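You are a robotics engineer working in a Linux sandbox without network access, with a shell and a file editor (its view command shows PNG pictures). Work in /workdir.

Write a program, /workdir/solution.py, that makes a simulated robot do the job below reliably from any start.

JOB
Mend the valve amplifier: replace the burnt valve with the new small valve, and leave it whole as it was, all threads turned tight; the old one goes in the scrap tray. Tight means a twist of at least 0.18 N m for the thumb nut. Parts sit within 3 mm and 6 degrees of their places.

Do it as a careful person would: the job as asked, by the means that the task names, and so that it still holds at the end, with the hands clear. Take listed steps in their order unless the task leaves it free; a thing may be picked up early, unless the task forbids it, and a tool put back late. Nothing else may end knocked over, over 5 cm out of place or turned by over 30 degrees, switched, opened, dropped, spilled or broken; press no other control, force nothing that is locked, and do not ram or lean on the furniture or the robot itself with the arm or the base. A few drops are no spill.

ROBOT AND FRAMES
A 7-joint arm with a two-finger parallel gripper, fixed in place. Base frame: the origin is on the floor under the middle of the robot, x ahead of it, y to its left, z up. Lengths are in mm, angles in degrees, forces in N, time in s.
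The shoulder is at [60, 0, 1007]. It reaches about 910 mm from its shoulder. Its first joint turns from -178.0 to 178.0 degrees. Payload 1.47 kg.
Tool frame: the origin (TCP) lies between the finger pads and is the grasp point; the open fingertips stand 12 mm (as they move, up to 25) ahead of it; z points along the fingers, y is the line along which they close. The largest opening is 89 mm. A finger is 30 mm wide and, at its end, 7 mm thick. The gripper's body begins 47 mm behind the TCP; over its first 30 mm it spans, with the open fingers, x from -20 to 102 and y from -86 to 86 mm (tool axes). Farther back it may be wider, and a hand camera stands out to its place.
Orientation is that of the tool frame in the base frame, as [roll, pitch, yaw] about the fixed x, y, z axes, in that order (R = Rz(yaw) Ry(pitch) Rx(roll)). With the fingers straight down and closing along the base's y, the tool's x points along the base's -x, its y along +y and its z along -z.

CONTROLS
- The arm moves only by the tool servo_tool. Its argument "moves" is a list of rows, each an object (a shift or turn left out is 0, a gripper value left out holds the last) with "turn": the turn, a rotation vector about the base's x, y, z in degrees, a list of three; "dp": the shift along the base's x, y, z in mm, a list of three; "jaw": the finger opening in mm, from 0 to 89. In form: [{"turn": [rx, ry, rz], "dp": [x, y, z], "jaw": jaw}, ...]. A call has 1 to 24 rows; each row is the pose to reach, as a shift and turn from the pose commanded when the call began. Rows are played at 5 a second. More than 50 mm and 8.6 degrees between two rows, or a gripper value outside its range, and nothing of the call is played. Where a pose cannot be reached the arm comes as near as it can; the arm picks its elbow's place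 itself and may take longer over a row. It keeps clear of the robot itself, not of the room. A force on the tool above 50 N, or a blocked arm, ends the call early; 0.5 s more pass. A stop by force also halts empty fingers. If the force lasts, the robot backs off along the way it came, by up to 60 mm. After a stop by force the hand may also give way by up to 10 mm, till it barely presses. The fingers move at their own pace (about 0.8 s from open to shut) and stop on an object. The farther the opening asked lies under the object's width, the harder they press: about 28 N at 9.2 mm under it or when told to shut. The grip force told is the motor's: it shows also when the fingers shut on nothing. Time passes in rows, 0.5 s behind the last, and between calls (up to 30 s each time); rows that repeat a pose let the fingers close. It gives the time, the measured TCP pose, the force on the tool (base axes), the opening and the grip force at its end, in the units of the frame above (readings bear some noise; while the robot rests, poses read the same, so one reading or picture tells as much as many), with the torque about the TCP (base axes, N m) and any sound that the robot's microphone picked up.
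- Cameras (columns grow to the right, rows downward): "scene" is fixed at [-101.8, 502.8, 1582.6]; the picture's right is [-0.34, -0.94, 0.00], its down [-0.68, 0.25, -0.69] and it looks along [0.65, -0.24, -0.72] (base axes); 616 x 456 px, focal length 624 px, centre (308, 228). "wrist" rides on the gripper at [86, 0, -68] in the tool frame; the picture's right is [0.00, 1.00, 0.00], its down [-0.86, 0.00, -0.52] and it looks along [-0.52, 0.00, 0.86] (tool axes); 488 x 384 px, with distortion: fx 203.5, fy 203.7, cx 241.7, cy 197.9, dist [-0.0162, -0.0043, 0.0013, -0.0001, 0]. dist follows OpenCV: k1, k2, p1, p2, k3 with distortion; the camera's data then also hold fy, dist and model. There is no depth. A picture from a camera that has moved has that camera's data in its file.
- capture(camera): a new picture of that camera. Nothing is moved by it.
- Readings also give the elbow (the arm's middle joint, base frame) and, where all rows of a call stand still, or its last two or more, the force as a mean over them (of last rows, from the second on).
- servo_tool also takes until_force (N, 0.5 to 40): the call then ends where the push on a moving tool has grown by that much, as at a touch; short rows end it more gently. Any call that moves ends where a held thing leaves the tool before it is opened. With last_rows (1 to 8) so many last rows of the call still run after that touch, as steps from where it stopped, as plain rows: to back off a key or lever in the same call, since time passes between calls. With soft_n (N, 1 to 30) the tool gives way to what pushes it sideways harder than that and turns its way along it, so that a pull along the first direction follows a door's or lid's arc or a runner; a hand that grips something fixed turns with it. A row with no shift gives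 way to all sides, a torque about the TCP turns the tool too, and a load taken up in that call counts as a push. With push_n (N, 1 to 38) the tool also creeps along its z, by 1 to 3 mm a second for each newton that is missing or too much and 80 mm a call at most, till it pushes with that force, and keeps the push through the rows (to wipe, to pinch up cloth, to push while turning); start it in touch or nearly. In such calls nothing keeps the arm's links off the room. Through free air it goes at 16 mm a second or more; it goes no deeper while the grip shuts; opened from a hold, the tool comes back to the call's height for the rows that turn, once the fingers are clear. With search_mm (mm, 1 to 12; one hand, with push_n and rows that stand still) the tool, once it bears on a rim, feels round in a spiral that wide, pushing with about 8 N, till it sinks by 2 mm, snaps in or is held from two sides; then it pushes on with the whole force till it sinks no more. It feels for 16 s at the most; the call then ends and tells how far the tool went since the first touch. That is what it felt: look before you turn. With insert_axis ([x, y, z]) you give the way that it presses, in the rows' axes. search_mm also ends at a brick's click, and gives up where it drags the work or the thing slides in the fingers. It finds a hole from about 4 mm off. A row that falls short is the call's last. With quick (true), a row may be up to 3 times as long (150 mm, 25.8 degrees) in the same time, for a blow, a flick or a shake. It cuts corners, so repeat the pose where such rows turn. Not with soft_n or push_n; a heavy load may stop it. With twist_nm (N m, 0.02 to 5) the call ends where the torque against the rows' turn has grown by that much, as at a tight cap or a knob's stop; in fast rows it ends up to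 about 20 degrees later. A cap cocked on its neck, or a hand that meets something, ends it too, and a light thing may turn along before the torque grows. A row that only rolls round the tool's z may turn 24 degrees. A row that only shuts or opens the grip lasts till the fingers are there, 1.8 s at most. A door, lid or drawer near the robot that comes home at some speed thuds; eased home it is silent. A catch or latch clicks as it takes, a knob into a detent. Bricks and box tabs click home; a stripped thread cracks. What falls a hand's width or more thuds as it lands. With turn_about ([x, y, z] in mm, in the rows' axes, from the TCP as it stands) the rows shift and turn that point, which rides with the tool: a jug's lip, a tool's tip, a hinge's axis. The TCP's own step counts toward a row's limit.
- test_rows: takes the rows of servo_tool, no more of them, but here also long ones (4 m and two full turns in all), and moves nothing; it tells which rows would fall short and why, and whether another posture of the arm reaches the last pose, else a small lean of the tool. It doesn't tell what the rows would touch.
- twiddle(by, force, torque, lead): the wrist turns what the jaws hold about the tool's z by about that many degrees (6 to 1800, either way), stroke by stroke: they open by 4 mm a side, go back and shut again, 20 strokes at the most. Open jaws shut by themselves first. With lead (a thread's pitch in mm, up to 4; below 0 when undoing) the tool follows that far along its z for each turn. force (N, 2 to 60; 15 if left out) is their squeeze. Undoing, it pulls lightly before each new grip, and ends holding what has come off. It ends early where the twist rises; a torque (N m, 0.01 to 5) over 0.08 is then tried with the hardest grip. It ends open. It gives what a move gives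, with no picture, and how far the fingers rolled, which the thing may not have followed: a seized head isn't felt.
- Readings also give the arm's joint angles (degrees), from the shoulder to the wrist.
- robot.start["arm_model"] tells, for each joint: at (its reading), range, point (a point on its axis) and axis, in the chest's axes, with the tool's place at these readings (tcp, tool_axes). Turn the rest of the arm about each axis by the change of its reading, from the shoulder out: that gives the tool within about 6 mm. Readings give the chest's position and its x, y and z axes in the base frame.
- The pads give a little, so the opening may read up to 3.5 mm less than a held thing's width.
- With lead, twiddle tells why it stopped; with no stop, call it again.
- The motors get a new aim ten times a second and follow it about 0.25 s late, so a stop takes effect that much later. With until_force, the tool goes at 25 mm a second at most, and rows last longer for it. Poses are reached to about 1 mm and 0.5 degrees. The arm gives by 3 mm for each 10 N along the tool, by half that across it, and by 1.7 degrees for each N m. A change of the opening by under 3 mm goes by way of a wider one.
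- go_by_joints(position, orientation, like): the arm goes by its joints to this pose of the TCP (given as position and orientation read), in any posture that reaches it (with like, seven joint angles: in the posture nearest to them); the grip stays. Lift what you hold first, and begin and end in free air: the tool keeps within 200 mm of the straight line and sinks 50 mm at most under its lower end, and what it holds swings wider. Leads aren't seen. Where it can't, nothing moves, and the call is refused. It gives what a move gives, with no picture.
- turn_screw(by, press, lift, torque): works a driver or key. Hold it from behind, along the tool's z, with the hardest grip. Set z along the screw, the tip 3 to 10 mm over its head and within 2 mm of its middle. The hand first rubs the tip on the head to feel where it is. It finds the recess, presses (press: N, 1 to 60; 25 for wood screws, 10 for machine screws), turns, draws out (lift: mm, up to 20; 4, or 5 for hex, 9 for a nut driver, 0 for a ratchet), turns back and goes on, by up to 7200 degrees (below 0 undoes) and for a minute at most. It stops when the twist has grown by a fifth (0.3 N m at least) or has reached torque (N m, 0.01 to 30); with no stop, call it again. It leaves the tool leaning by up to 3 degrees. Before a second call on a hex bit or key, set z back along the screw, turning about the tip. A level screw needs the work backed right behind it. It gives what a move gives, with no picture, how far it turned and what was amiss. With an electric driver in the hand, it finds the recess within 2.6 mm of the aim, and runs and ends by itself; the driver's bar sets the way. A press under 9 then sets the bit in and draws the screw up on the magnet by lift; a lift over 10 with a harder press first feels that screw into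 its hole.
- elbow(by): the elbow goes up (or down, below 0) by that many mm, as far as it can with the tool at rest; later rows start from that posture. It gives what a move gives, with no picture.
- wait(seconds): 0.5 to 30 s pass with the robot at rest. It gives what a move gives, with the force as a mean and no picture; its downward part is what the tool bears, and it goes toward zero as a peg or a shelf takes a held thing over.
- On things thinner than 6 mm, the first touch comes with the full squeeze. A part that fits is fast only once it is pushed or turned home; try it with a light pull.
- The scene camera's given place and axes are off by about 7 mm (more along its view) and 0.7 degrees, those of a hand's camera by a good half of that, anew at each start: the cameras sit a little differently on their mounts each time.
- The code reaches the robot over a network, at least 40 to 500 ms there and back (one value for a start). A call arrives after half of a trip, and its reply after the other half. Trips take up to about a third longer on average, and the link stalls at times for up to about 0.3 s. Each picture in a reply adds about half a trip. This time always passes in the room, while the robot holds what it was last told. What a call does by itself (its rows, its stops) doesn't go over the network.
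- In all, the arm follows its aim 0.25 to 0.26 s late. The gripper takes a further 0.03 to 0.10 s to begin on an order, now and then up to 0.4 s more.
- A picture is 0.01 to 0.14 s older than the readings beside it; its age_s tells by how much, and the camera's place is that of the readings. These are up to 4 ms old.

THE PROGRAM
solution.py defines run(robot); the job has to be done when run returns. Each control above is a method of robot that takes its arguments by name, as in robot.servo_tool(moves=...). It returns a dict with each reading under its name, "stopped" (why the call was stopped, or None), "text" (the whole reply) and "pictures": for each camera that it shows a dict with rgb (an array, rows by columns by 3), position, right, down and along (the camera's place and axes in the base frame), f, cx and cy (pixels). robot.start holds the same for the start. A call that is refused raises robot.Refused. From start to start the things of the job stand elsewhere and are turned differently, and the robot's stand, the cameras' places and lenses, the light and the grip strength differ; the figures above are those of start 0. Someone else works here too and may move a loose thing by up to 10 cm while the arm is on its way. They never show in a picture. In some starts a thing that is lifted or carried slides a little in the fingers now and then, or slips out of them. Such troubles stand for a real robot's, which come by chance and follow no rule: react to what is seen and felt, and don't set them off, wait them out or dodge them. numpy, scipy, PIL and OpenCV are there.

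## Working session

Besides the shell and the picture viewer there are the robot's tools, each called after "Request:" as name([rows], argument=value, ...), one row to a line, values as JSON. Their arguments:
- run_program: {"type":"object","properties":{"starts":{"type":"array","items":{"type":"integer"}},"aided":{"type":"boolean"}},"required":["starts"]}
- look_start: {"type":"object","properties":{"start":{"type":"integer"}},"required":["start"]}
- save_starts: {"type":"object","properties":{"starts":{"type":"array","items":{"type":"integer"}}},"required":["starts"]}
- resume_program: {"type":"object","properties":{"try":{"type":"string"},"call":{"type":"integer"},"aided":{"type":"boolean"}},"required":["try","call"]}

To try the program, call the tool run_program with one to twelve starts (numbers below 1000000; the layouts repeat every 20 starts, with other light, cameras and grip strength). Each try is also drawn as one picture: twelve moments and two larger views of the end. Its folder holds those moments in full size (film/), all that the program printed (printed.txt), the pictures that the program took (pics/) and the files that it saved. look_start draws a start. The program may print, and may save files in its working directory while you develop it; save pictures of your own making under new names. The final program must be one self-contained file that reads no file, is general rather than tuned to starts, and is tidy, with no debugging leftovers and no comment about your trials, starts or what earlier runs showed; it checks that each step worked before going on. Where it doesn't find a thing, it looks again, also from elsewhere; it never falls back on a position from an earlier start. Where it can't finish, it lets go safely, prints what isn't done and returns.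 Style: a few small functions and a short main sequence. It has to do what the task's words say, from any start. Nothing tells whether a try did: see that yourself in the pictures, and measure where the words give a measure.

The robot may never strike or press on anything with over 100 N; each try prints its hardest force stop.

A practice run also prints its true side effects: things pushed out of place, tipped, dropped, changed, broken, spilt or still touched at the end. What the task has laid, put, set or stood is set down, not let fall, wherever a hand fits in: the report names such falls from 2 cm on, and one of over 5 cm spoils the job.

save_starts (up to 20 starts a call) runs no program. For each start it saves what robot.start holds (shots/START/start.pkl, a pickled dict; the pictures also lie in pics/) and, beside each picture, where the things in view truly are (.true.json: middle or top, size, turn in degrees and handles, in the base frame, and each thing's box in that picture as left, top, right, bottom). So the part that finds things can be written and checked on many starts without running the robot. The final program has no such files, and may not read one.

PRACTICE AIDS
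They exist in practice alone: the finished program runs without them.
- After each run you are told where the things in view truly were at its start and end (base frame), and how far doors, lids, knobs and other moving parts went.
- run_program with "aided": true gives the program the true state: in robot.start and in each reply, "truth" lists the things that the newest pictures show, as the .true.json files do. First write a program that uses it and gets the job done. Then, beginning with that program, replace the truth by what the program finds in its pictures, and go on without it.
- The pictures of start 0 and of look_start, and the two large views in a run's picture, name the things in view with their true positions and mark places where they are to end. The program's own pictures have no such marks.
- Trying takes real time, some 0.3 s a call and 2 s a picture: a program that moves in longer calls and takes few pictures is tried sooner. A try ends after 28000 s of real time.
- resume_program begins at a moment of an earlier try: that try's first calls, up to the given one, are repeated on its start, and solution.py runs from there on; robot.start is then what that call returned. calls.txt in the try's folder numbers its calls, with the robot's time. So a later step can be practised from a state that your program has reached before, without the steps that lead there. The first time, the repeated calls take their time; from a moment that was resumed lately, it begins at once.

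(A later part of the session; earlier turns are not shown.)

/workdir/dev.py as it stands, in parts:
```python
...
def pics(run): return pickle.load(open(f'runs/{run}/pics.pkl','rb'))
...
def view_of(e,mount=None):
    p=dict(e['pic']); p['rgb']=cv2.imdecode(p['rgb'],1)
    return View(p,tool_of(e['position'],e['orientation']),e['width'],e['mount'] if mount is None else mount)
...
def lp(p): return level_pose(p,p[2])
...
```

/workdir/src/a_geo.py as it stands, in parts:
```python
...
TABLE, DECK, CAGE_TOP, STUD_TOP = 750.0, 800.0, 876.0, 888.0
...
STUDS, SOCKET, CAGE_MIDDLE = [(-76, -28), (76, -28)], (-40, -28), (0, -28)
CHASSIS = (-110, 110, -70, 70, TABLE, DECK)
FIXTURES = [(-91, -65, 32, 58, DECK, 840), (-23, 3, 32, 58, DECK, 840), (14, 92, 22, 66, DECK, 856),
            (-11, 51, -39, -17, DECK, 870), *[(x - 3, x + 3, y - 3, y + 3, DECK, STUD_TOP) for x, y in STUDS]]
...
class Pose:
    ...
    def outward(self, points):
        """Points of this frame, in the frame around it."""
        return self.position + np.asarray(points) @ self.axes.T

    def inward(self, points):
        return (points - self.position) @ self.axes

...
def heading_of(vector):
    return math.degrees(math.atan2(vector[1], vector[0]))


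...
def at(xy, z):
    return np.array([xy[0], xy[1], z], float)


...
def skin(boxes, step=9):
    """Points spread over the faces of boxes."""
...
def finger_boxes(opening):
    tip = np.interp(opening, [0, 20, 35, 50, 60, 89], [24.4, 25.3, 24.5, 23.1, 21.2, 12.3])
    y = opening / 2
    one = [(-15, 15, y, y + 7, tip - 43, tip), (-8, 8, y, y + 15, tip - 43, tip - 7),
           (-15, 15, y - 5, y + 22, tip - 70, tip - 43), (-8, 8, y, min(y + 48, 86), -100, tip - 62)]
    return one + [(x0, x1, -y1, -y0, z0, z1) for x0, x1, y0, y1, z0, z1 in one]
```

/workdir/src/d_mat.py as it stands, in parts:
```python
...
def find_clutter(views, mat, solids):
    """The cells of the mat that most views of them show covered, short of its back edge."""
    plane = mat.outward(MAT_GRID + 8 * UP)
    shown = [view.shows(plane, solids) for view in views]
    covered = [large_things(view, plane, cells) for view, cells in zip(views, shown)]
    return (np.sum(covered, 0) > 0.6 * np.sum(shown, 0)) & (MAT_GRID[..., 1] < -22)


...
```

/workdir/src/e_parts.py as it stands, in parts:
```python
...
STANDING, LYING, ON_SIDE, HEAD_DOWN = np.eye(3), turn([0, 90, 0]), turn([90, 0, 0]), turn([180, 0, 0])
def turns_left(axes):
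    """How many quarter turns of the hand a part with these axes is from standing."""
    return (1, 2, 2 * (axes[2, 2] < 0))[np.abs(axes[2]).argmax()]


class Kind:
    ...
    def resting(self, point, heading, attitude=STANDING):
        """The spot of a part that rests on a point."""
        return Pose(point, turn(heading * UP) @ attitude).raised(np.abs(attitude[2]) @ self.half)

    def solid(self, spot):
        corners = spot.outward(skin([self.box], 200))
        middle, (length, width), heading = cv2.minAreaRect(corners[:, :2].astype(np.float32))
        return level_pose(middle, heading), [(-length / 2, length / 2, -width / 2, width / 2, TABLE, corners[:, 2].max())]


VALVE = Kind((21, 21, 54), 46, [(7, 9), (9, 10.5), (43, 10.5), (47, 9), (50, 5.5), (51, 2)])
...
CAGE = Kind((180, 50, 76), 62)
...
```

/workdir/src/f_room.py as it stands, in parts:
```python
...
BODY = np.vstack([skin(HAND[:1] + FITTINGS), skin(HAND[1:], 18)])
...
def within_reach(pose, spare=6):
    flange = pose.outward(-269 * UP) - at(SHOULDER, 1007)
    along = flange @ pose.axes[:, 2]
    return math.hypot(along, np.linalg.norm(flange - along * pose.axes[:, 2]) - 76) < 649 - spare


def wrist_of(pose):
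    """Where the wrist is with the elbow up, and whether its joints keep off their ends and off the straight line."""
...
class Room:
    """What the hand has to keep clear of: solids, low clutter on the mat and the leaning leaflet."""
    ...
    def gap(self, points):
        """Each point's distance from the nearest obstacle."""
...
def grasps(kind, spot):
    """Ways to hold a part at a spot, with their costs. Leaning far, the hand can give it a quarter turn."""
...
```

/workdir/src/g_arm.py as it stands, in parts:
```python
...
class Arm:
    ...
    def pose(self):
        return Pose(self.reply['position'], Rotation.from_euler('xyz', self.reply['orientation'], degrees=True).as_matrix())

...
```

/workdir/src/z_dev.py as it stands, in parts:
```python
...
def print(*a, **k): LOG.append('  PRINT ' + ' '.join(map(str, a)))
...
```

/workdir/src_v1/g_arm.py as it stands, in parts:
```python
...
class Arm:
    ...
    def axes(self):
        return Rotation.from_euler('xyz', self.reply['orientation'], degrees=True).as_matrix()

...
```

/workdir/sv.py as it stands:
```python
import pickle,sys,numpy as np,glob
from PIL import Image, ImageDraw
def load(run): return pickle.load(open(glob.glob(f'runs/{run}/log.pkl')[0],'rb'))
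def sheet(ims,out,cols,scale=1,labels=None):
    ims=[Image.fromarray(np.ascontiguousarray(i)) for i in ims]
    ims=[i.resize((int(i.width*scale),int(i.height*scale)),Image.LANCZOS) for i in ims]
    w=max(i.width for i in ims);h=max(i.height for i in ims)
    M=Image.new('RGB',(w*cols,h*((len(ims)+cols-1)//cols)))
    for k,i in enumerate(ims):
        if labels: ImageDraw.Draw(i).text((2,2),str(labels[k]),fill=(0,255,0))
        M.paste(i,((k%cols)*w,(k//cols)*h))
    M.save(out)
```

```bash
cd /workdir && cat src/z_dev.py x_drop.py dev.py ev.py ev2.py lg.sh u12.py ed.py; ls runs | tail -30
```

```text
# ---- development only
import pickle, traceback, time, builtins
LOG, PICS = [], []
def fmt(x):
    if isinstance(x, (tuple, list, np.ndarray)): return '[' + ' '.join(fmt(y) for y in x) + ']'
    if isinstance(x, (float, np.floating)): return ('%.2f' % x) if abs(x) < 10 else ('%.1f' % x)
    return str(x)
def note(*a): LOG.append('  # ' + ' '.join(fmt(x) for x in a))
class Proxy:
    def __init__(s, robot): s.r, s.start, s.Refused, s.n, s.last = robot, robot.start, robot.Refused, 0, robot.start
    def __getattr__(s, name):
        def call(**kw):
            r = getattr(s.r, name)(**kw); s.n += 1
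            where = '>'.join(f.name for f in traceback.extract_stack()[:-1] if f.name not in ('run', '_run', 'attempt', 'play', 'follow', '<module>', '<genexpr>', '<lambda>') and 'solution' in f.filename)
            if name == 'capture':
                p = dict(r['pictures'][kw['camera']]); p['rgb'] = cv2.imencode('.png', np.asarray(p['rgb'], np.uint8))[1]
                PICS.append(dict(n=s.n, where=where, pic=p, truth=r.get('truth'), position=s.last['position'], orientation=s.last['orientation'], width=s.last['gripper_width'], mount=BENCH[0].arm.mount, amp=pl(BENCH[0].amp), mat=pl(BENCH[0].mat), load=BENCH[0].arm.load and BENCH[0].arm.load.name, caged=BENCH[0].cage.fitted))
                LOG.append(f'{s.n} {where} PIC {len(PICS) - 1} ' + ' '.join('%s%s' % (t['name'].split()[-1], fmt([int(v) for v in t.get('centre', t.get('top'))] + [int(t.get('yaw', 0)), t.get('tilt', 0)])) for t in r.get('truth') or []))
            elif 'position' in r:
                s.last = r
                extra = [l for l in r['text'].split('\n') if not l.startswith(('t:', 'position', 'orientation', 'wrist_force', 'mean force', 'ft_torque', 'gripper_width', 'finger_force', 'joint angles', 'chest', 'elbow', 'joints allow', 'stops so far', 'truth'))]
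                LOG.append(f"{s.n} {where} t{r['t']:.0f} {fmt(r['position'])} F{fmt(r.get('mean force', r['wrist_force']))} T{r['ft_torque'][2]} w{r['gripper_width']} J{fmt([int(j) for j in r['joint angles']])} " + ' | '.join(extra)[:260])
            return r
        return call
BENCH = []
def pl(p): return p and (*p.position[:2], p.heading)
_Bench = Bench
def print(*a, **k): LOG.append('  PRINT ' + ' '.join(map(str, a)))
def Bench(robot):
    BENCH.append(_Bench(robot)); return BENCH[0]
_run = run
def run(robot):
    try:
        _run(Proxy(robot))
    except Exception:
        LOG.append(traceback.format_exc()); builtins.print(traceback.format_exc()[-400:])
    builtins.print(sum('# TROUBLE' in l for l in LOG), 'troubles;', *[l[8:200] for l in LOG if l.startswith('  PRINT') and 'Trouble' not in l])
    open('log.txt', 'w').write('\n'.join(LOG) + '\n'); pickle.dump(PICS, open('pics.pkl', 'wb'))

def drop(bench, part, rng, high, tilts):
    arm = bench.arm
    take(arm, part, upright_grasp(bench, part))
    spot = choose_parking(bench.room(), arm.grasp, bench.mat.outward((-250, -100, 0)))
    pose = arm.grasp.pose_for(spot).raised(high)
    carry(bench, pose)
    tilt = rng.uniform(*tilts) * rng.choice([-1, 1])
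    axis = np.array([0, 1, 0]) if part.kind is not CAGE else np.array([1, 0, 0])
    arm.glide(pose.raised(20) @ Pose(STILL, turn(tilt * axis)), pose @ Pose(STILL, turn(tilt * axis)), step=15)
    arm.load = None
    arm.set_jaw(89)
    part.fitted, part.lost_at = False, arm.pose.position
    note('DROPPED', part.name, tilt)
    arm.glide(arm.pose.at_height(TRAVEL))

def run(robot):
    bench = Bench(robot)
    rng = np.random.default_rng(int(robot.start['position'][0] * 10))
    for step in [(make_ready, bench.new), *[(take_off, part) for part in (*bench.nuts, bench.cage, bench.can)]]:
        if not attempt(bench, *step):
            return
    n = (50, (20, 40))
    for part, how in [(bench.nuts[0], n), (bench.nuts[1], n), (bench.nuts[0], n), (bench.new, (8, (18, 25))), (bench.can, (12, (24, 30))), (bench.cage, (18, (30, 35)))]:
        ok = attempt(bench, lambda b, p: drop(b, p, rng, *how), part) and attempt(bench, upright_grasp, part)
        print(part.name[-4:], ok)
        if not ok:
            return
import glob,pickle,time,sys
for f in sorted(glob.glob('/workdir/src/[a-y]_*.py')): exec(compile(open(f).read(),f,'exec'))
from sv import sheet
def tool_of(p,o): return Pose(p,Rotation.from_euler('xyz',o,degrees=True).as_matrix())
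def mk(l,opening=89): return View(l[1],tool_of(l[3],l[4]),opening,np.zeros(6))
def surveys():
    for d in sorted(glob.glob('runs/01[78]*'),key=lambda d:int(d.split('start')[1])):
        L=pickle.load(open(d+'/log.pkl','rb')); T={}
        for l in L:
            for t in l[2]: T[t['name']]=t
        yield int(d.split('start')[1]),{l[0]:mk(l) for l in L},T
def crop(v,P,half=32,scale=4,gain=1.0):
    uv=v.project(np.array(P,float)); c=cv2.getRectSubPix(v.rgb,(2*half,2*half),tuple(map(float,uv.round())))
    return cv2.resize(np.clip(255*(c*gain/255)**0.7,0,255).astype(np.uint8),None,fx=scale,fy=scale,interpolation=cv2.INTER_CUBIC)
def note(*a): pass
def pics(run): return pickle.load(open(f'runs/{run}/pics.pkl','rb'))
def runs(prefix): return [d[5:] for d in sorted(glob.glob(f'runs/{prefix}*'),key=lambda d:int(d.split('start')[1]))]
def view_of(e,mount=None):
    p=dict(e['pic']); p['rgb']=cv2.imdecode(p['rgb'],1)
    return View(p,tool_of(e['position'],e['orientation']),e['width'],e['mount'] if mount is None else mount)
def gam(im): return np.clip(255*(np.asarray(im)/255)**0.7,0,255).astype(np.uint8).copy()
def dots(im,px,c=(0,255,0)):
    for q in px: cv2.circle(im,tuple(map(int,np.round(q))),1,c,-1)
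def lp(p): return level_pose(p,p[2])
np.set_printoptions(precision=1,suppress=True,linewidth=200)
import sys,glob,re
for d in sorted(glob.glob(f'runs/{sys.argv[1]}*'),key=lambda d:int(d.split('start')[1])):
    out=[]; n=0
    for l in open(d+'/log.txt'):
        m=re.match(r'(\d+) (\S*) ',l)
        if m: n=m.group(1); where=m.group(2)
        if 'left the tool' in l: out.append(f'<{n} LEFT {where} z{l.split("]")[0].split()[-1]}>')
        if l.startswith('  #'):
            w=l.split()[1:]
            if w[0] in sys.argv[2:]:
                t=' '.join(w).replace('thumb ','').replace('shield ','').replace(' valve','')
                if w[0]=='still': t=' '.join(t.split()[:2]+t.split()[-1:])
                if w[0]=='twist': t=w[1]
                if w[0]=='TROUBLE': t=f'<{n} {t[8:48]}>'
                out.append(t.replace('down ',''))
    print(d[5:],'; '.join(out))
"""per drop: what followed"""
import sys,glob,re
want=sys.argv[2]; N=int(sys.argv[3]) if len(sys.argv)>3 else 8
for d in sorted(glob.glob(f'runs/{sys.argv[1]}*'),key=lambda d:int(d.split('start')[1])):
    out=None; n=0; truth=''
    for l in list(open(d+'/log.txt'))+['  # DROPPED end']:
        m=re.match(r'(\d+) (\S*) ',l)
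        if m: n=m.group(1)
        if ' PIC ' in l: truth=l
        if l.startswith('  #'):
            w=l.split()[1:]
            if w[0]=='DROPPED':
                if out and want in out[0]: print(d[9:],'; '.join(out[:N]))
                out=[f'@{n} '+' '.join(w[-2:])]
            elif out and w[0] not in ('amp','hold'):
                t=' '.join(w).replace('thumb ','').replace('shield ','').replace(' valve','')
                if w[0] in('inspect','cage'): t=re.sub(r'\[[^]]*\] ','',t,count=1)
                if w[0]=='park': t=re.sub(r'\] \[[^]]*\]',']',t,count=1)
                t=re.sub(r'(\d\d)\.\d',r'\1',t).replace('0.00','0').replace('1.00','1').replace('-0 ','0 ')
                if w[0] in ('closer','cage'):
                    c=[float(x) for x in re.search(r'\[([^]]*)\]',t).group(1).split()]
                    near=[x for x in re.findall(r'\w+\[[^]]*\]',truth) if sum((float(a)-b)**2 for a,b in zip(x.split('[')[1].split()[:2],c))<40**2]
                    t+=' T='+','.join(near)
                if w[0]=='TROUBLE': t=f'<{n} {t[8:44]}>'
                if not (w[0]=='TROUBLE' and out[-1].split()[1:]==t.split()[1:]): out.append(t)
# lg.sh run from to : compact log
sed -n "${2:-1},${3:-9999}p" runs/$1/log.txt | sed 's/ J\[[^]]*\]//; s/the force on the tool changed by as much as was asked.*/UF/; s/prepare>//' | cut -c1-${4:-170}
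from dev import *
e=pics('033_start19')[-1]; amp,mat=lp(e['amp']),lp(e['mat'])
room=Room(mat,np.zeros(MAT_GRID.shape[:2],bool),[(amp,[CHASSIS]+FIXTURES)],-8)
P=at((394,213),TABLE)
for kind,name,att in ((NUT,'nut',LYING),(NUT,'nut',HEAD_DOWN),(CAN,'can',LYING),(CAN,'can',HEAD_DOWN),(VALVE,'valve',LYING)):
    spot=kind.resting(P,bearing_of(P),att); print(name,turns_left(att))
    for cost,g in grasps(kind,spot):
        if g.opening-g.width>10:
            lean=np.degrees(np.arccos(-g.pose.axes[2,2]))
            if lean>45:
                after=kind.resting(P,bearing_of(P),g.attitude); p=g.pose_for(after)
                print(f'  cost {cost:.0f} roll {g.pose.roll:.0f} lean {lean:.0f} tcp',spot.inward(g.pose.position),'turns',turns_left(g.attitude),f'clear {room.clearance(g.pose,g.opening):.1f} after {room.clearance(p,g.opening):.1f} roll {p.roll:.0f} finger low',(p.outward(skin(finger_boxes(g.width)))[:,2].min()-TABLE).round(1))
def sub(f,*pairs):
    f='/workdir/src/'+f; s=open(f).read()
    for a,b in zip(pairs[::2],pairs[1::2]):
        assert s.count(a)==1,(f,a,s.count(a))
        s=s.replace(a,b)
    open(f,'w').write(s)
def between(f,a,b,new):
    f='/workdir/src/'+f; s=open(f).read(); i=s.index(a); j=s.index(b,i) if b else len(s)
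    open(f,'w').write(s[:i]+new+s[j:])
031_start4
031_start5
032_start0
032_start1
032_start11
032_start12
032_start13
032_start16
032_start18
032_start3
032_start6
032_start7
032_start8
032_start9
033_start10
033_start14
033_start15
033_start17
033_start19
033_start2
033_start21
033_start6
034_start6
035_start10
035_start14
035_start17
035_start19
035_start2
035_start21
035_start6
```

```bash
cd /workdir && grep -n "#" runs/035_start6/log.txt | head -20; grep -n PIC runs/035_start6/log.txt | head -24 | cut -c1-220; cat > w1.py <<'E'
from dev import *
P=pics('035_start6'); 
for i,e in enumerate(P[:18]): print(i,e['where'],np.array(e['position']),e['mat'])
E
python3 w1.py
```

```text
3:  # find_amp -46.8 1.00
6:  # find_amp -57.4 1.00
28:  # inspect [599.5 -415.8 750.0] [591.7 -404.8 760.5] [0.67 -0.74 0.00] 0.60
36:  # closer [591.7 -404.8 760.5] [0.67 -0.74 0.00] 0.60 4
37:  # TROUBLE there is no room for the fingers round the new valve
45:  # inspect [591.7 -404.8 750.0] [592.5 -405.0 760.5] [0.67 -0.74 0.00] 0.66
54:  # closer [592.5 -405.0 760.5] [0.67 -0.74 0.00] 0.64 4
55:  # TROUBLE there is no room for the fingers round the new valve
63:  # inspect [592.5 -405.0 750.0] [592.0 -404.3 760.5] [0.68 -0.73 0.00] 0.63
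72:  # closer [592.2 -404.8 760.5] [0.69 -0.72 0.00] 0.61 4
73:  # TROUBLE there is no room for the fingers round the new valve
81:  # inspect [592.2 -404.8 750.0] [592.5 -404.8 760.5] [0.68 -0.73 0.00] 0.64
90:  # closer [592.2 -404.8 760.5] [0.68 -0.73 0.00] 0.63 4
91:  # TROUBLE there is no room for the fingers round the new valve
99:  # inspect [592.0 -404.5 750.0] [593.0 -405.0 760.5] [0.68 -0.73 0.00] 0.65
108:  # closer [592.5 -404.8 760.5] [0.67 -0.74 0.00] 0.63 4
109:  # TROUBLE there is no room for the fingers round the new valve
117:  # inspect [592.5 -404.8 750.0] [592.5 -404.5 760.5] [0.67 -0.74 0.00] 0.67
126:  # closer [592.5 -404.8 760.5] [0.68 -0.73 0.00] 0.62 4
127:  # TROUBLE there is no room for the fingers round the new valve
2:2 make_ready>survey>find_amp>overview>look PIC 0 amplifier[357 -460 819 -136 0] cage[338 -440 838 -136 0] valve[592 -405 760 -138 90] nut[392 -387 884 -136 0] nut[283 -493 884 -136 0] scrap[223 -711 754 -164 0] holder[
5:4 make_ready>survey>find_amp>overview>look PIC 1 amplifier[357 -460 819 -136 0] cage[338 -440 838 -136 0] valve[592 -405 760 -138 90] nut[392 -387 884 -136 0] nut[283 -493 884 -136 0] scrap[223 -711 754 -164 0] leaflet
8:6 make_ready>survey>look_from>look PIC 2 amplifier[357 -460 819 -136 0] cage[338 -440 838 -136 0] valve[592 -405 760 -138 90] nut[392 -387 884 -136 0] nut[283 -493 884 -136 0] scrap[223 -711 754 -164 0] leaflet[568 -59
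10:8 make_ready>survey>look_from>look PIC 3 amplifier[357 -460 819 -136 0] cage[338 -440 838 -136 0] valve[592 -405 760 -138 90] nut[392 -387 884 -136 0] nut[283 -493 884 -136 0] scrap[223 -711 754 -164 0] leaflet[568 -5
12:10 make_ready>survey>look_from>look PIC 4 amplifier[357 -460 819 -136 0] cage[338 -440 838 -136 0] valve[592 -405 760 -138 90] can[366 -412 833 -136 0] nut[392 -387 884 -136 0] nut[283 -493 884 -136 0] scrap[223 -711 
14:12 make_ready>survey>look_from>look PIC 5 amplifier[357 -460 819 -136 0] cage[338 -440 838 -136 0] valve[592 -405 760 -138 90] nut[392 -387 884 -136 0] nut[283 -493 884 -136 0] scrap[223 -711 754 -164 0] leaflet[568 -
16:14 make_ready>upright_grasp>plan_grasp>locate>places_to_look>sweep>look_from>look PIC 6 amplifier[357 -460 819 -136 0] cage[338 -440 838 -136 0] valve[592 -405 760 -138 90] nut[392 -387 884 -136 0] nut[283 -493 884 -1
18:16 make_ready>upright_grasp>plan_grasp>locate>places_to_look>sweep>look_from>look PIC 7 amplifier[357 -460 819 -136 0] cage[338 -440 838 -136 0] valve[338 -440 838 -136 0] valve[309 -468 838 -136 0] valve[592 -405 760
20:18 make_ready>upright_grasp>plan_grasp>locate>places_to_look>sweep>look_from>look PIC 8 amplifier[357 -460 819 -136 0] cage[338 -440 838 -136 0] valve[592 -405 760 -138 90] can[366 -412 833 -136 0] nut[392 -387 884 -1
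22:20 make_ready>upright_grasp>plan_grasp>locate>places_to_look>sweep>look_from>look PIC 9 amplifier[357 -460 819 -136 0] cage[338 -440 838 -136 0] valve[592 -405 760 -138 90] nut[392 -387 884 -136 0] nut[283 -493 884 -1
24:22 make_ready>upright_grasp>plan_grasp>locate>inspect_round>close_views>look_from>look PIC 10 amplifier[357 -460 819 -136 0] cage[338 -440 838 -136 0] valve[338 -440 838 -136 0] valve[309 -468 838 -136 0] valve[592 -4
27:25 make_ready>upright_grasp>plan_grasp>locate>inspect_round>close_views>look_from>look PIC 11 amplifier[357 -460 819 -136 0] cage[338 -440 838 -136 0] valve[592 -405 760 -138 90] nut[392 -387 884 -136 0] nut[283 -493 
31:28 make_ready>upright_grasp>plan_grasp>locate>inspect_round>side_views>look_from>look PIC 12 amplifier[357 -460 819 -136 0] cage[338 -440 838 -136 0] valve[592 -405 760 -138 90] nut[392 -387 884 -136 0] nut[283 -493 8
35:32 make_ready>upright_grasp>plan_grasp>locate>inspect_round>side_views>look_from>look PIC 13 amplifier[357 -460 819 -136 0] cage[338 -440 838 -136 0] valve[592 -405 760 -138 90] nut[392 -387 884 -136 0] nut[283 -493 8
41:35 make_ready>upright_grasp>plan_grasp>locate>inspect_round>close_views>look_from>look PIC 14 amplifier[357 -460 819 -136 0] cage[338 -440 838 -136 0] valve[309 -468 838 -136 0] valve[592 -405 760 -138 90] nut[392 -38
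44:38 make_ready>upright_grasp>plan_grasp>locate>inspect_round>close_views>look_from>look PIC 15 amplifier[357 -460 819 -136 0] cage[338 -440 838 -136 0] valve[592 -405 760 -138 90] can[366 -412 833 -136 0] nut[392 -387 
49:42 make_ready>upright_grasp>plan_grasp>locate>inspect_round>side_views>look_from>look PIC 16 amplifier[357 -460 819 -136 0] cage[338 -440 838 -136 0] valve[592 -405 760 -138 90] nut[392 -387 884 -136 0] nut[283 -493 8
53:46 make_ready>upright_grasp>plan_grasp>locate>inspect_round>side_views>look_from>look PIC 17 amplifier[357 -460 819 -136 0] cage[338 -440 838 -136 0] valve[592 -405 760 -138 90] nut[392 -387 884 -136 0] nut[283 -493 8
59:49 make_ready>upright_grasp>plan_grasp>locate>inspect_round>close_views>look_from>look PIC 18 amplifier[357 -460 819 -136 0] cage[338 -440 838 -136 0] valve[309 -468 838 -136 0] valve[592 -405 760 -138 90] nut[392 -38
62:52 make_ready>upright_grasp>plan_grasp>locate>inspect_round>close_views>look_from>look PIC 19 amplifier[357 -460 819 -136 0] cage[338 -440 838 -136 0] valve[592 -405 760 -138 90] can[366 -412 833 -136 0] nut[392 -387 
67:56 make_ready>upright_grasp>plan_grasp>locate>inspect_round>side_views>look_from>look PIC 20 amplifier[357 -460 819 -136 0] cage[338 -440 838 -136 0] valve[592 -405 760 -138 90] nut[392 -387 884 -136 0] nut[283 -493 8
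71:60 make_ready>upright_grasp>plan_grasp>locate>inspect_round>side_views>look_from>look PIC 21 amplifier[357 -460 819 -136 0] cage[338 -440 838 -136 0] valve[592 -405 760 -138 90] nut[392 -387 884 -136 0] nut[283 -493 8
77:63 make_ready>upright_grasp>plan_grasp>locate>inspect_round>close_views>look_from>look PIC 22 amplifier[357 -460 819 -136 0] cage[338 -440 838 -136 0] valve[309 -468 838 -136 0] valve[592 -405 760 -138 90] nut[392 -38
80:66 make_ready>upright_grasp>plan_grasp>locate>inspect_round>close_views>look_from>look PIC 23 amplifier[357 -460 819 -136 0] cage[338 -440 838 -136 0] valve[592 -405 760 -138 90] can[366 -412 833 -136 0] nut[392 -387 
0 make_ready>survey>find_amp>overview>look [ 388.  -350.  1140.1] None
1 make_ready>survey>find_amp>overview>look [ 319.1 -404.3 1139.8] None
2 make_ready>survey>look_from>look [ 337.2 -444.5 1060.4] None
3 make_ready>survey>look_from>look [ 337.2 -440.4  974.6] None
4 make_ready>survey>look_from>look [ 337.  -443.3  975.2] None
5 make_ready>survey>look_from>look [ 337.8 -441.8  974.5] None
6 make_ready>upright_grasp>plan_grasp>locate>places_to_look>sweep>look_from>look [ 254.8 -639.5 1001.8] (np.float64(459.5759667979611), np.float64(-562.3053657456298), -135.0897966503099)
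7 make_ready>upright_grasp>plan_grasp>locate>places_to_look>sweep>look_from>look [ 382.7 -513.   998.5] (np.float64(459.5759667979611), np.float64(-562.3053657456298), -135.0897966503099)
8 make_ready>upright_grasp>plan_grasp>locate>places_to_look>sweep>look_from>look [ 507.3 -383.8 1001.2] (np.float64(459.5759667979611), np.float64(-562.3053657456298), -135.0897966503099)
9 make_ready>upright_grasp>plan_grasp>locate>places_to_look>sweep>look_from>look [ 634.5 -260.  1000. ] (np.float64(459.5759667979611), np.float64(-562.3053657456298), -135.0897966503099)
10 make_ready>upright_grasp>plan_grasp>locate>inspect_round>close_views>look_from>look [ 601.6 -416.9  924.6] (np.float64(459.5759667979611), np.float64(-562.3053657456298), -135.0897966503099)
11 make_ready>upright_grasp>plan_grasp>locate>inspect_round>close_views>look_from>look [ 599.1 -417.6  923.7] (np.float64(459.5759667979611), np.float64(-562.3053657456298), -135.0897966503099)
12 make_ready>upright_grasp>plan_grasp>locate>inspect_round>side_views>look_from>look [ 591.2 -406.3  875.6] (np.float64(459.5759667979611), np.float64(-562.3053657456298), -135.0897966503099)
13 make_ready>upright_grasp>plan_grasp>locate>inspect_round>side_views>look_from>look [ 592.8 -403.7  875.1] (np.float64(459.5759667979611), np.float64(-562.3053657456298), -135.0897966503099)
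14 make_ready>upright_grasp>plan_grasp>locate>inspect_round>close_views>look_from>look [ 592.4 -403.7  926.3] (np.float64(459.5759667979611), np.float64(-562.3053657456298), -135.0897966503099)
15 make_ready>upright_grasp>plan_grasp>locate>inspect_round>close_views>look_from>look [ 592.4 -405.4  925.9] (np.float64(459.5759667979611), np.float64(-562.3053657456298), -135.0897966503099)
16 make_ready>upright_grasp>plan_grasp>locate>inspect_round>side_views>look_from>look [ 591.9 -406.2  875.7] (np.float64(459.5759667979611), np.float64(-562.3053657456298), -135.0897966503099)
17 make_ready>upright_grasp>plan_grasp>locate>inspect_round>side_views>look_from>look [ 594.2 -405.4  875.3] (np.float64(459.5759667979611), np.float64(-562.3053657456298), -135.0897966503099)
```

```bash
cd /workdir && cat > w1.py <<'E'
from dev import *
P=pics('035_start6'); e=P[13]; amp,mat=lp(e['amp']),lp(e['mat'])
solids=[(amp,[CHASSIS]+FIXTURES),CAGE.solid(amp@CAGE.resting(at(CAGE_MIDDLE,DECK),0))]
cl=find_clutter([view_of(x) for x in P[6:10]],mat,solids)
spot=VALVE.resting(at((591.7,-404.8),750),heading_of([.67,-.74]),LYING)
print(mat.inward(spot.position))
room=Room(mat,cl,solids,max(mat.inward(spot.position)[1]+25,-8))
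for cost,g in grasps(VALVE,spot):
    lean=np.degrees(np.arccos(-g.pose.axes[2,2]))
    w,s=wrist_of(g.pose)
    hand=g.pose.outward(np.vstack([BODY,skin(finger_boxes(g.opening))]))
    print(f'cost {cost:.0f} roll {g.pose.roll:.0f} lean {lean:.0f} open {g.opening} turns',turns_left(g.attitude),f'hand {room.gap(hand).min():.1f} wrist {room.gap(w[None])[0]:.0f}',s,within_reach(g.pose))
E
python3 w1.py; grep -n "grasp new" runs/03[23]_start6/log.txt
```

```text
[-204.8  -18.3  760.5]
cost 58 roll -11 lean 55 open 41.0 turns 1 hand -2.0 wrist 156 False True
cost 64 roll -11 lean 55 open 29.0 turns 1 hand -0.8 wrist 156 False True
cost 66 roll -11 lean 55 open 41.0 turns 1 hand 1.3 wrist 158 False True
cost 72 roll -11 lean 55 open 29.0 turns 1 hand 0.8 wrist 158 False True
cost 64 roll -11 lean 55 open 41.0 turns 1 hand 1.1 wrist 154 False True
cost 70 roll -11 lean 55 open 29.0 turns 1 hand 1.1 wrist 154 False True
cost 73 roll -11 lean 55 open 41.0 turns 1 hand 4.1 wrist 156 False True
cost 79 roll -11 lean 55 open 29.0 turns 1 hand 4.1 wrist 156 False True
cost 52 roll -11 lean 30 open 41.0 turns 1 hand 13.0 wrist 140 False True
cost 58 roll -11 lean 30 open 29.0 turns 1 hand 12.6 wrist 140 False True
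cost 62 roll -11 lean 30 open 41.0 turns 1 hand 14.5 wrist 142 False True
cost 68 roll -11 lean 30 open 29.0 turns 1 hand 14.0 wrist 142 False True
cost 59 roll -10 lean 30 open 41.0 turns 1 hand 1.6 wrist 136 False True
cost 65 roll -10 lean 30 open 29.0 turns 1 hand 1.1 wrist 136 False True
cost 68 roll -10 lean 30 open 41.0 turns 1 hand 3.0 wrist 138 False True
cost 74 roll -10 lean 30 open 29.0 turns 1 hand 2.5 wrist 138 False True
cost 46 roll -11 lean 0 open 41.0 turns 1 hand -27.5 wrist 205 True True
cost 52 roll -11 lean 0 open 29.0 turns 1 hand -27.5 wrist 205 True True
cost 56 roll -11 lean 0 open 41.0 turns 1 hand -26.1 wrist 207 True True
cost 62 roll -11 lean 0 open 29.0 turns 1 hand -26.1 wrist 207 True True
cost 53 roll -10 lean 0 open 41.0 turns 1 hand -39.0 wrist 208 True True
cost 59 roll -10 lean 0 open 29.0 turns 1 hand -39.0 wrist 208 True True
cost 62 roll -10 lean 0 open 41.0 turns 1 hand -37.6 wrist 210 True True
cost 68 roll -10 lean 0 open 29.0 turns 1 hand -37.6 wrist 210 True True
cost 52 roll -11 lean 25 open 41.0 turns 1 hand -63.5 wrist 135 True False
cost 58 roll -11 lean 25 open 29.0 turns 1 hand -63.5 wrist 135 True False
cost 60 roll -11 lean 25 open 41.0 turns 1 hand -62.1 wrist 136 True False
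cost 66 roll -11 lean 25 open 29.0 turns 1 hand -62.1 wrist 136 True False
cost 58 roll -11 lean 25 open 41.0 turns 1 hand -74.9 wrist 124 True False
cost 64 roll -11 lean 25 open 29.0 turns 1 hand -74.9 wrist 124 True False
cost 67 roll -11 lean 25 open 41.0 turns 1 hand -73.5 wrist 125 True False
cost 73 roll -11 lean 25 open 29.0 turns 1 hand -73.5 wrist 125 True False
cost -2 roll 170 lean 55 open 41.0 turns 0 hand -160.0 wrist -36 False False
cost 4 roll 170 lean 55 open 29.0 turns 0 hand -160.0 wrist -36 False False
cost 6 roll 170 lean 55 open 41.0 turns 0 hand -158.6 wrist -34 False False
cost 12 roll 170 lean 55 open 29.0 turns 0 hand -158.6 wrist -34 False False
cost 4 roll 170 lean 55 open 41.0 turns 0 hand -148.5 wrist -24 False False
cost 10 roll 170 lean 55 open 29.0 turns 0 hand -148.5 wrist -24 False False
cost 13 roll 170 lean 55 open 41.0 turns 0 hand -147.1 wrist -23 False False
cost 19 roll 170 lean 55 open 29.0 turns 0 hand -147.1 wrist -23 False False
cost 52 roll 170 lean 30 open 41.0 turns 1 hand -31.4 wrist 97 False False
cost 58 roll 170 lean 30 open 29.0 turns 1 hand -31.4 wrist 97 False False
cost 62 roll 170 lean 30 open 41.0 turns 1 hand -30.0 wrist 99 False False
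cost 68 roll 170 lean 30 open 29.0 turns 1 hand -30.0 wrist 99 False False
cost 59 roll 169 lean 30 open 41.0 turns 1 hand -20.0 wrist 109 False False
cost 65 roll 169 lean 30 open 29.0 turns 1 hand -20.0 wrist 109 False False
cost 68 roll 169 lean 30 open 41.0 turns 1 hand -18.6 wrist 110 False False
cost 74 roll 169 lean 30 open 29.0 turns 1 hand -18.6 wrist 110 False False
cost 46 roll 170 lean 0 open 41.0 turns 1 hand 2.9 wrist 208 False True
cost 52 roll 170 lean 0 open 29.0 turns 1 hand 2.8 wrist 208 False True
cost 56 roll 170 lean 0 open 41.0 turns 1 hand 4.4 wrist 211 False True
cost 62 roll 170 lean 0 open 29.0 turns 1 hand 4.2 wrist 211 False True
cost 53 roll 169 lean 0 open 41.0 turns 1 hand 14.4 wrist 205 False True
cost 59 roll 169 lean 0 open 29.0 turns 1 hand 14.2 wrist 205 False True
cost 62 roll 169 lean 0 open 41.0 turns 1 hand 15.8 wrist 207 False True
cost 68 roll 169 lean 0 open 29.0 turns 1 hand 15.7 wrist 207 False True
cost 52 roll 170 lean 25 open 41.0 turns 1 hand -1.5 wrist 147 False True
cost 58 roll 170 lean 25 open 29.0 turns 1 hand -2.0 wrist 147 False True
cost 60 roll 170 lean 25 open 41.0 turns 1 hand -0.1 wrist 150 False True
cost 66 roll 170 lean 25 open 29.0 turns 1 hand -0.5 wrist 150 False True
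cost 58 roll 169 lean 25 open 41.0 turns 1 hand 10.0 wrist 148 False True
cost 64 roll 169 lean 25 open 29.0 turns 1 hand 9.5 wrist 148 False True
cost 67 roll 169 lean 25 open 41.0 turns 1 hand 11.4 wrist 150 False True
cost 73 roll 169 lean 25 open 29.0 turns 1 hand 10.9 wrist 150 False True
runs/032_start6/log.txt:37:  # grasp new valve [587.3 -400.4 781.2] -8.79 -0.87 41.0 False
runs/032_start6/log.txt:66:  # grasp new valve [508.3 -222.3 779.6] -119.6 -0.64 41.0 False
runs/033_start6/log.txt:37:  # grasp new valve [587.4 -400.1 781.2] -9.82 -0.87 41.0 False
runs/033_start6/log.txt:66:  # grasp new valve [510.2 -223.1 779.6] -120.6 -0.64 41.0 False
runs/033_start6/log.txt:745:  # grasp new valve [438.0 -209.6 779.6] 37.0 -0.64 41.0 False
runs/033_start6/log.txt:778:  # grasp new valve [469.6 -231.3 796.0] -0.54 -1.00 41.0 True
runs/033_start6/log.txt:812:  # grasp new valve [426.3 -210.0 777.0] 4.83 -1.00 41.0 False
runs/033_start6/log.txt:842:  # grasp new valve [467.4 -236.9 779.6] -122.8 -0.64 41.0 False
```

```bash
cd /workdir && sed -n 37,90p runs/032_start6/log.txt | sed 's/the force on the tool changed by as much as was asked.*/UF/; s/make_ready>//' | cut -c1-170; cat u15.py
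```

```text
  # grasp new valve [587.3 -400.4 781.2] -8.79 -0.87 41.0 False
33 upright_grasp>take>close_on>travel>glide t70 [591.8 -404.6 975.3] F[0.10 -0.60 -0.70] T0.0 w88.6 J[-31 45 -12 50 8 84 95] 
34 upright_grasp>take>close_on>travel>glide t74 [587.2 -400.8 974.4] F[-0.50 -0.80 -0.80] T0.01 w40.6 J[-33 18 -2 103 -8 28 16] 
35 upright_grasp>take>close_on>glide t82 [587.8 -400.7 781.8] F[0.50 0.00 0.40] T-0.04 w40.6 J[-31 38 -6 108 -10 4 20] 
36 upright_grasp>take>close_on>grip>set_jaw>rest t84 [587.7 -400.7 781.6] F[-0.05 0.03 -0.18] T-0.04 w20.5 J[-31 38 -6 108 -10 4 20] 
  # park [495.4 -230.0 760.5] [-260.0 -210.0] [-1.00 0.00 0.00]
37 upright_grasp>park>set_down>lower>carry>lift t87 [587.4 -400.6 799.8] F[-0.10 -0.40 -0.30] T0.02 w20.5 J[-31 36 -6 108 -10 6 20] 
38 upright_grasp>park>set_down>lower>carry>glide t89 [587.5 -400.4 833.2] F[-0.40 -0.20 -0.30] T0.0 w20.5 J[-33 31 -4 108 -13 10 21] 
39 upright_grasp>park>set_down>lower>carry t93 [490.1 -234.4 830.3] F[0.70 0.50 0.60] T0.02 w20.5 J[-110 39 72 133 -17 25 -62] 
40 upright_grasp>park>set_down>lower>glide t95 [490.0 -232.8 805.6] F[-0.10 -0.30 -0.40] T0.01 w20.5 J[-105 40 66 134 -18 22 -61] 
41 upright_grasp>park>set_down>lower>settle t96 [489.9 -232.8 805.7] F[-0.60 -1.20 -0.50] T0.0 w20.5 J[-105 40 66 134 -18 22 -61] 
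42 upright_grasp>park>set_down>lower>settle t96 [489.8 -233.5 805.6] F[0.10 0.80 -0.20] T0.02 w20.5 J[-106 40 66 134 -19 21 -62] 
43 upright_grasp>park>set_down>lower>lift t100 [489.7 -234.9 781.6] F[0.20 -1.00 0.40] T-0.04 w20.5 J[-102 42 61 133 -20 18 -62] stopped in row 18: UF
  # down new valve [-0.02 -1.39 0.48]
44 upright_grasp>park>set_down>let_go>rest t102 [489.7 -234.6 781.6] F[-0.14 -0.27 0.37] T0.03 w20.5 J[-102 42 61 133 -20 18 -62] 
45 upright_grasp>park>set_down>let_go>lift t102 [489.7 -234.6 781.6] F[0.80 -0.60 -0.40] T0.0 w20.5 J[-102 42 61 133 -20 18 -62] 
46 upright_grasp>park>set_down>let_go>release>set_jaw>rest t104 [489.7 -234.6 781.6] F[0.09 0.01 -0.31] T-0.01 w40.8 J[-102 42 61 133 -20 18 -62] 
47 upright_grasp>park>set_down>let_go>glide t105 [488.3 -233.0 821.5] F[-0.70 -0.30 0.30] T-0.03 w40.8 J[-109 39 70 134 -17 23 -62] 
48 upright_grasp>plan_grasp>locate>inspect_round>close_views>look_from>travel>glide t107 [490.2 -233.0 975.9] F[0.10 -0.50 -2.60] T0.0 w40.8 J[-130 34 100 126 -10 46 -58]
49 upright_grasp>plan_grasp>locate>inspect_round>close_views>look_from>travel>glide t111 [493.7 -230.6 923.8] F[0.90 0.10 -1.00] T-0.02 w89.1 J[-144 -15 112 115 17 59 -12
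50 upright_grasp>plan_grasp>locate>inspect_round>close_views>look_from>look PIC 14 amplifier[357 -460 819 -136 0] cage[338 -440 838 -136 0] valve[495 -231 760 -57 90] nut
51 upright_grasp>plan_grasp>locate>inspect_round>close_views>look_from>travel>glide t112 [493.2 -230.4 975.1] F[0.20 -0.90 0.10] T0.0 w89.1 J[-141 -10 109 111 10 65 -8] 
52 upright_grasp>plan_grasp>locate>inspect_round>close_views>look_from>travel>glide t116 [496.4 -229.5 925.4] F[0.00 0.70 0.20] T-0.02 w89.1 J[-138 -24 102 114 26 62 50] 
53 upright_grasp>plan_grasp>locate>inspect_round>close_views>look_from>look PIC 15 amplifier[357 -460 819 -136 0] cage[338 -440 838 -136 0] valve[495 -231 760 -57 90] nut
  # inspect [495.4 -230.0 750.0] [494.6 -231.5 760.5] [0.83 0.56 0.00] 0.53
54 upright_grasp>plan_grasp>locate>inspect_round>side_views>look_from>travel>glide t117 [495.8 -230.5 974.7] F[-0.30 -0.30 0.10] T0.0 w89.1 J[-133 -20 97 110 22 68 53] 
55 upright_grasp>plan_grasp>locate>inspect_round>side_views>look_from>travel>glide t120 [494.6 -231.2 850.0] F[-0.20 -0.50 -0.40] T0.0 w89.1 J[-150 -25 118 119 29 51 7] 
56 upright_grasp>plan_grasp>locate>inspect_round>side_views>look_from>look PIC 16 amplifier[357 -460 819 -136 0] cage[338 -440 838 -136 0] valve[495 -231 760 -57 90] nut[
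  # closer [494.6 -231.5 760.5] [0.83 0.56 0.00] 0.55 3
  # grasp new valve [508.3 -222.3 779.6] -119.6 -0.64 41.0 False
57 upright_grasp>take>close_on>travel>glide t122 [494.4 -231.9 974.7] F[-0.20 -0.50 -0.80] T0.02 w89.1 J[-138 -13 105 110 14 66 17] 
58 upright_grasp>take>close_on>travel>glide t126 [509.5 -221.1 975.3] F[-1.10 0.00 -0.60] T-0.01 w41.3 J[-145 -61 101 78 12 99 103] 
59 upright_grasp>take>close_on>glide t135 [508.1 -222.0 780.5] F[-0.50 0.10 -0.30] T0.0 w40.7 J[-147 -75 113 85 22 84 112] 
60 upright_grasp>take>close_on>grip>set_jaw>rest t136 [508.1 -221.9 780.4] F[0.04 0.02 0.06] T-0.01 w20.6 J[-147 -75 113 85 22 83 113] 
  # park [495.4 -201.8 777.0] [-280.0 -230.0] [-0.00 0.00 1.00]
61 upright_grasp>park>set_down>lower>carry>lift t139 [508.5 -222.7 798.4] F[-0.40 1.20 -0.60] T0.0 w20.6 J[-146 -73 112 85 21 85 112] 
62 upright_grasp>park>set_down>lower>carry>glide t141 [508.7 -222.3 828.4] F[0.00 0.10 0.50] T0.01 w20.6 J[-146 -70 110 85 19 86 111] 
63 upright_grasp>park>set_down>lower>carry t146 [513.2 -211.7 844.3] F[0.50 -1.00 -0.10] T-0.02 w20.6 J[-175 -61 124 66 35 110 -20] 
64 upright_grasp>park>set_down>lower>carry t147 [512.4 -209.1 841.4] F[0.30 0.90 0.60] T-0.01 w20.6 J[-175 -63 123 63 35 113 -22] 
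65 upright_grasp>park>set_down>lower>glide t149 [511.4 -208.5 817.7] F[0.10 -0.10 0.30] T-0.03 w20.6 J[-174 -65 123 65 37 110 -22] 
66 upright_grasp>park>set_down>lower>settle t150 [511.8 -210.0 816.9] F[-0.10 0.10 0.40] T0.01 w20.6 J[-175 -65 123 65 37 110 -22] 
67 upright_grasp>park>set_down>lower>settle t151 [513.1 -210.4 817.4] F[0.60 -0.70 -0.70] T-0.02 w20.6 J[-175 -65 123 64 37 110 -22] 
68 upright_grasp>park>set_down>lower>lift t155 [514.5 -210.0 793.7] F[0.40 0.20 -0.10] T-0.02 w20.6 J[-175 -67 124 64 38 108 -22] stopped in row 19: UF
  # down new valve [1.73 -0.43 0.16]
69 upright_grasp>park>set_down>let_go>rest t156 [514.4 -209.9 793.7] F[-0.05 -0.08 -0.03] T0.0 w20.6 J[-175 -67 124 64 38 108 -22] 
70 upright_grasp>park>set_down>let_go>lift t157 [513.6 -210.0 793.6] F[-0.40 -0.90 0.10] T0.01 w20.6 J[-174 -67 124 65 38 108 -22] 
71 upright_grasp>park>set_down>let_go>release>set_jaw>rest t158 [513.6 -210.0 793.6] F[-0.23 -0.18 -0.03] T0.03 w40.4 J[-174 -67 124 65 38 108 -22] 
72 upright_grasp>park>set_down>let_go>glide t160 [513.9 -210.3 833.5] F[0.70 0.30 -0.10] T-0.02 w40.4 J[-174 -64 122 63 37 112 -22] 
73 upright_grasp>plan_grasp>locate>inspect_round>close_views>look_from>travel>glide t161 [515.3 -211.1 933.3] F[-0.10 -1.10 0.10] T-0.01 w40.4 J[-175 -71 95 50 52 133 -30
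  # TROUBLE the arm fell short: out of reach
74 free_hand>glide t163 [513.3 -209.3 973.7] F[-0.20 0.00 -0.90] T0.02 w40.4 J[-174 -67 93 51 51 134 -30] 
75 upright_grasp>plan_grasp>locate>inspect_round>close_views>look_from>travel>glide t166 [495.3 -203.4 924.2] F[-0.20 0.00 0.30] T-0.01 w88.4 J[-133 -71 76 112 67 95 -45]
76 upright_grasp>plan_grasp>locate>inspect_round>close_views>look_from>look PIC 17 amplifier[357 -460 819 -136 0] cage[338 -440 838 -136 0] valve[495 -202 777 101 0] nut[
77 upright_grasp>plan_grasp>locate>inspect_round>close_views>look_from>travel>glide t167 [494.6 -201.4 975.9] F[-0.70 0.00 -0.30] T0.04 w88.4 J[-134 -68 71 108 63 99 -43]
from dev import *
src=open('src/f_room.py').read(); g=dict(globals()); exec(src.replace('return wrist, abs(first)','return wrist, np.array([first,bend,last]), abs(first)'),g)
for lean,z in ((55,780),(55,975),(30,780),(-35,780),(15,790),(0,777)):
    for d in (350,450,550,650,750):
        out=[]
        for roll in (0,20,40,60,80,100,120):
            p=hand_pose(at(polar(0,d),z),roll,lean); _,j,ok=g['wrist_of'](p)
            out.append(('%4d%4d%4d'%tuple(j))+('*' if ok and within_reach(p) else ' '))
        print(lean,z,d,'|'.join(out))
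```

```bash
cd /workdir && python3 ev2.py 035_start10 "" 40 | cut -c1-2500; echo; python3 ev2.py 035_start21 can 40 | cut -c1-2500
```

```text
start10 @264 nut 36.8; inspect [640 225 762] [-0.74 0.67 0] 0.16; inspect [712 233 758] [0 0 -1] 0.55; closer [712 233 758] [0 0 -1] 0.49 4 T=nut[712 234 758 -107 180]; grasp nut [712 233 777] 55 -1 45 False; <298 the nut is not between the fingers>; inspect [711 232 762] [-0.56 0.83 0] 0.14; inspect [788 259 758] [0 0 -1] 0.69; closer [788 259 758] [0 0 -1] 0.69 2 T=nut[789 260 758 -96 180]; grasp nut [777 263 778] -35 -0.57 45 False; park [788 259 758] [0 0 -1]; down nut [-0.27 -0.19 -0.21]; inspect [788 260 758] [0 0 -1] 0.65; closer [788 260 758] [0 0 -1] 0.65 2 T=nut[788 260 758 -95 180]; grasp nut [776 263 778] -35 -0.57 45 False; park [788 260 758] [0 0 -1]; down nut [0.86 -0.25 0.42]; inspect [788 259 758] [0 0 -1] 0.68; closer [788 259 758] [0 0 -1] 0.68 2 T=; grasp nut [777 262 778] -35 -0.57 45 False; park [788 259 758] [0 0 -1]; <376 the nut slipped out of the fingers>; inspect [788 258 758] [0 0 1] 0.72; closer [788 258 758] [0 0 1] 0.72 2 T=; grasp nut [788 258 781] -19 -0.87 45 False; park [655 210 758] [0 0 1]; down nut [-0.06 -0.32 -0.35]; inspect [655 209 758] [0 0 -1] 0.52; closer [655 209 758] [0 0 -1] 0.47 4 T=nut[655 210 758 10 180]; grasp nut [655 209 777] -4.42 -1 45 False; park [555 190 758] [0 0 -1]; down nut [-0.03 0.61 0.20]; inspect [555 190 758] [0 0 -1] 0.53; closer [554 190 758] [0 0 -1] 0.50 4 T=; grasp nut [554 190 777] 23 -1 45 False; park [555 190 758] [0 0 -1]; down nut [-0.41 0.58 -0.10]; inspect [554 191 758] [0 0 -1] 0.50; closer [554 192 758] [0 0 -1] 0.46 4 T=nut[554 192 758 -168 180]; grasp nut [554 192 777] 23 -1 45 False

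start21 @715 can 24.0; inspect [312 555 764] [0.52 0.86 0] 0.47; inspect [312 556 764] [0.52 0.86 0] 0.58; closer [312 556 764] [0.52 0.86 0] 0.60 4 T=can[312 556 764 -32 90]; grasp can [309 550 781] -6.63 -1 48 False; park [271 456 764] [-1 0 0]; down can [-0.10 0.54 -0.68]; inspect [272 455 764] [-0.99 -0.10 0] 0.61; closer [272 455 764] [-1 -0.09 0] 0.63 3 T=can[272 457 764 95 90]; grasp can [253 453 781] -61 -0.57 48 False; park [341 555 782] [0 0 1]; down can [-1.63 1.44 0.24]; inspect [340 554 782] [0 0 -1] 0.42; closer [340 555 782] [0 0 -1] 0.42 4 T=can[340 556 782 148 180]; grasp can [323 559 797] -79 -0.57 48 False; park [340 555 782] [0 0 -1]; down can [-0.33 1.05 0.73]; inspect [340 556 782] [0 0 -1] 0.40; closer [340 555 782] [0 0 -1] 0.42 4 T=; grasp can [324 560 797] -79 -0.57 48 False; park [340 555 782] [0 0 -1]; down can [-0.37 -0.35 -0.17]; inspect [342 555 782] [0 0 -1] 0.40; closer [340 555 782] [0 0 -1] 0.43 4 T=; grasp can [324 559 797] -79 -0.57 48 False; park [340 555 782] [0 0 -1]; down can [-0.16 -0.26 -1.04]; <869 the can does not stay upright>; inspect [341 553 782] [0 0 -1] 0.38; closer [342 553 782] [0 0 -1] 0.40 4 T=; grasp can [325 558 797] -79 -0.57 48 False; park [342 553 782] [0 0 -1]; down can [-1.43 -0.17 0.72]; inspect [340 552 782] [0 0 -1] 0.42; closer [340 552 782] [0 0 -1] 0.40 4 T=can[340 554 782 149 180]; grasp can [323 557 797] -79 -0.57 48 False; park [340 552 782] [0 0 -1]; down can [0.19 -0.15 -0.51]; inspect [340 551 782] [0 0 -1] 0.41; closer [340 551 782] [0 0 -1] 0.42 4 T=
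```

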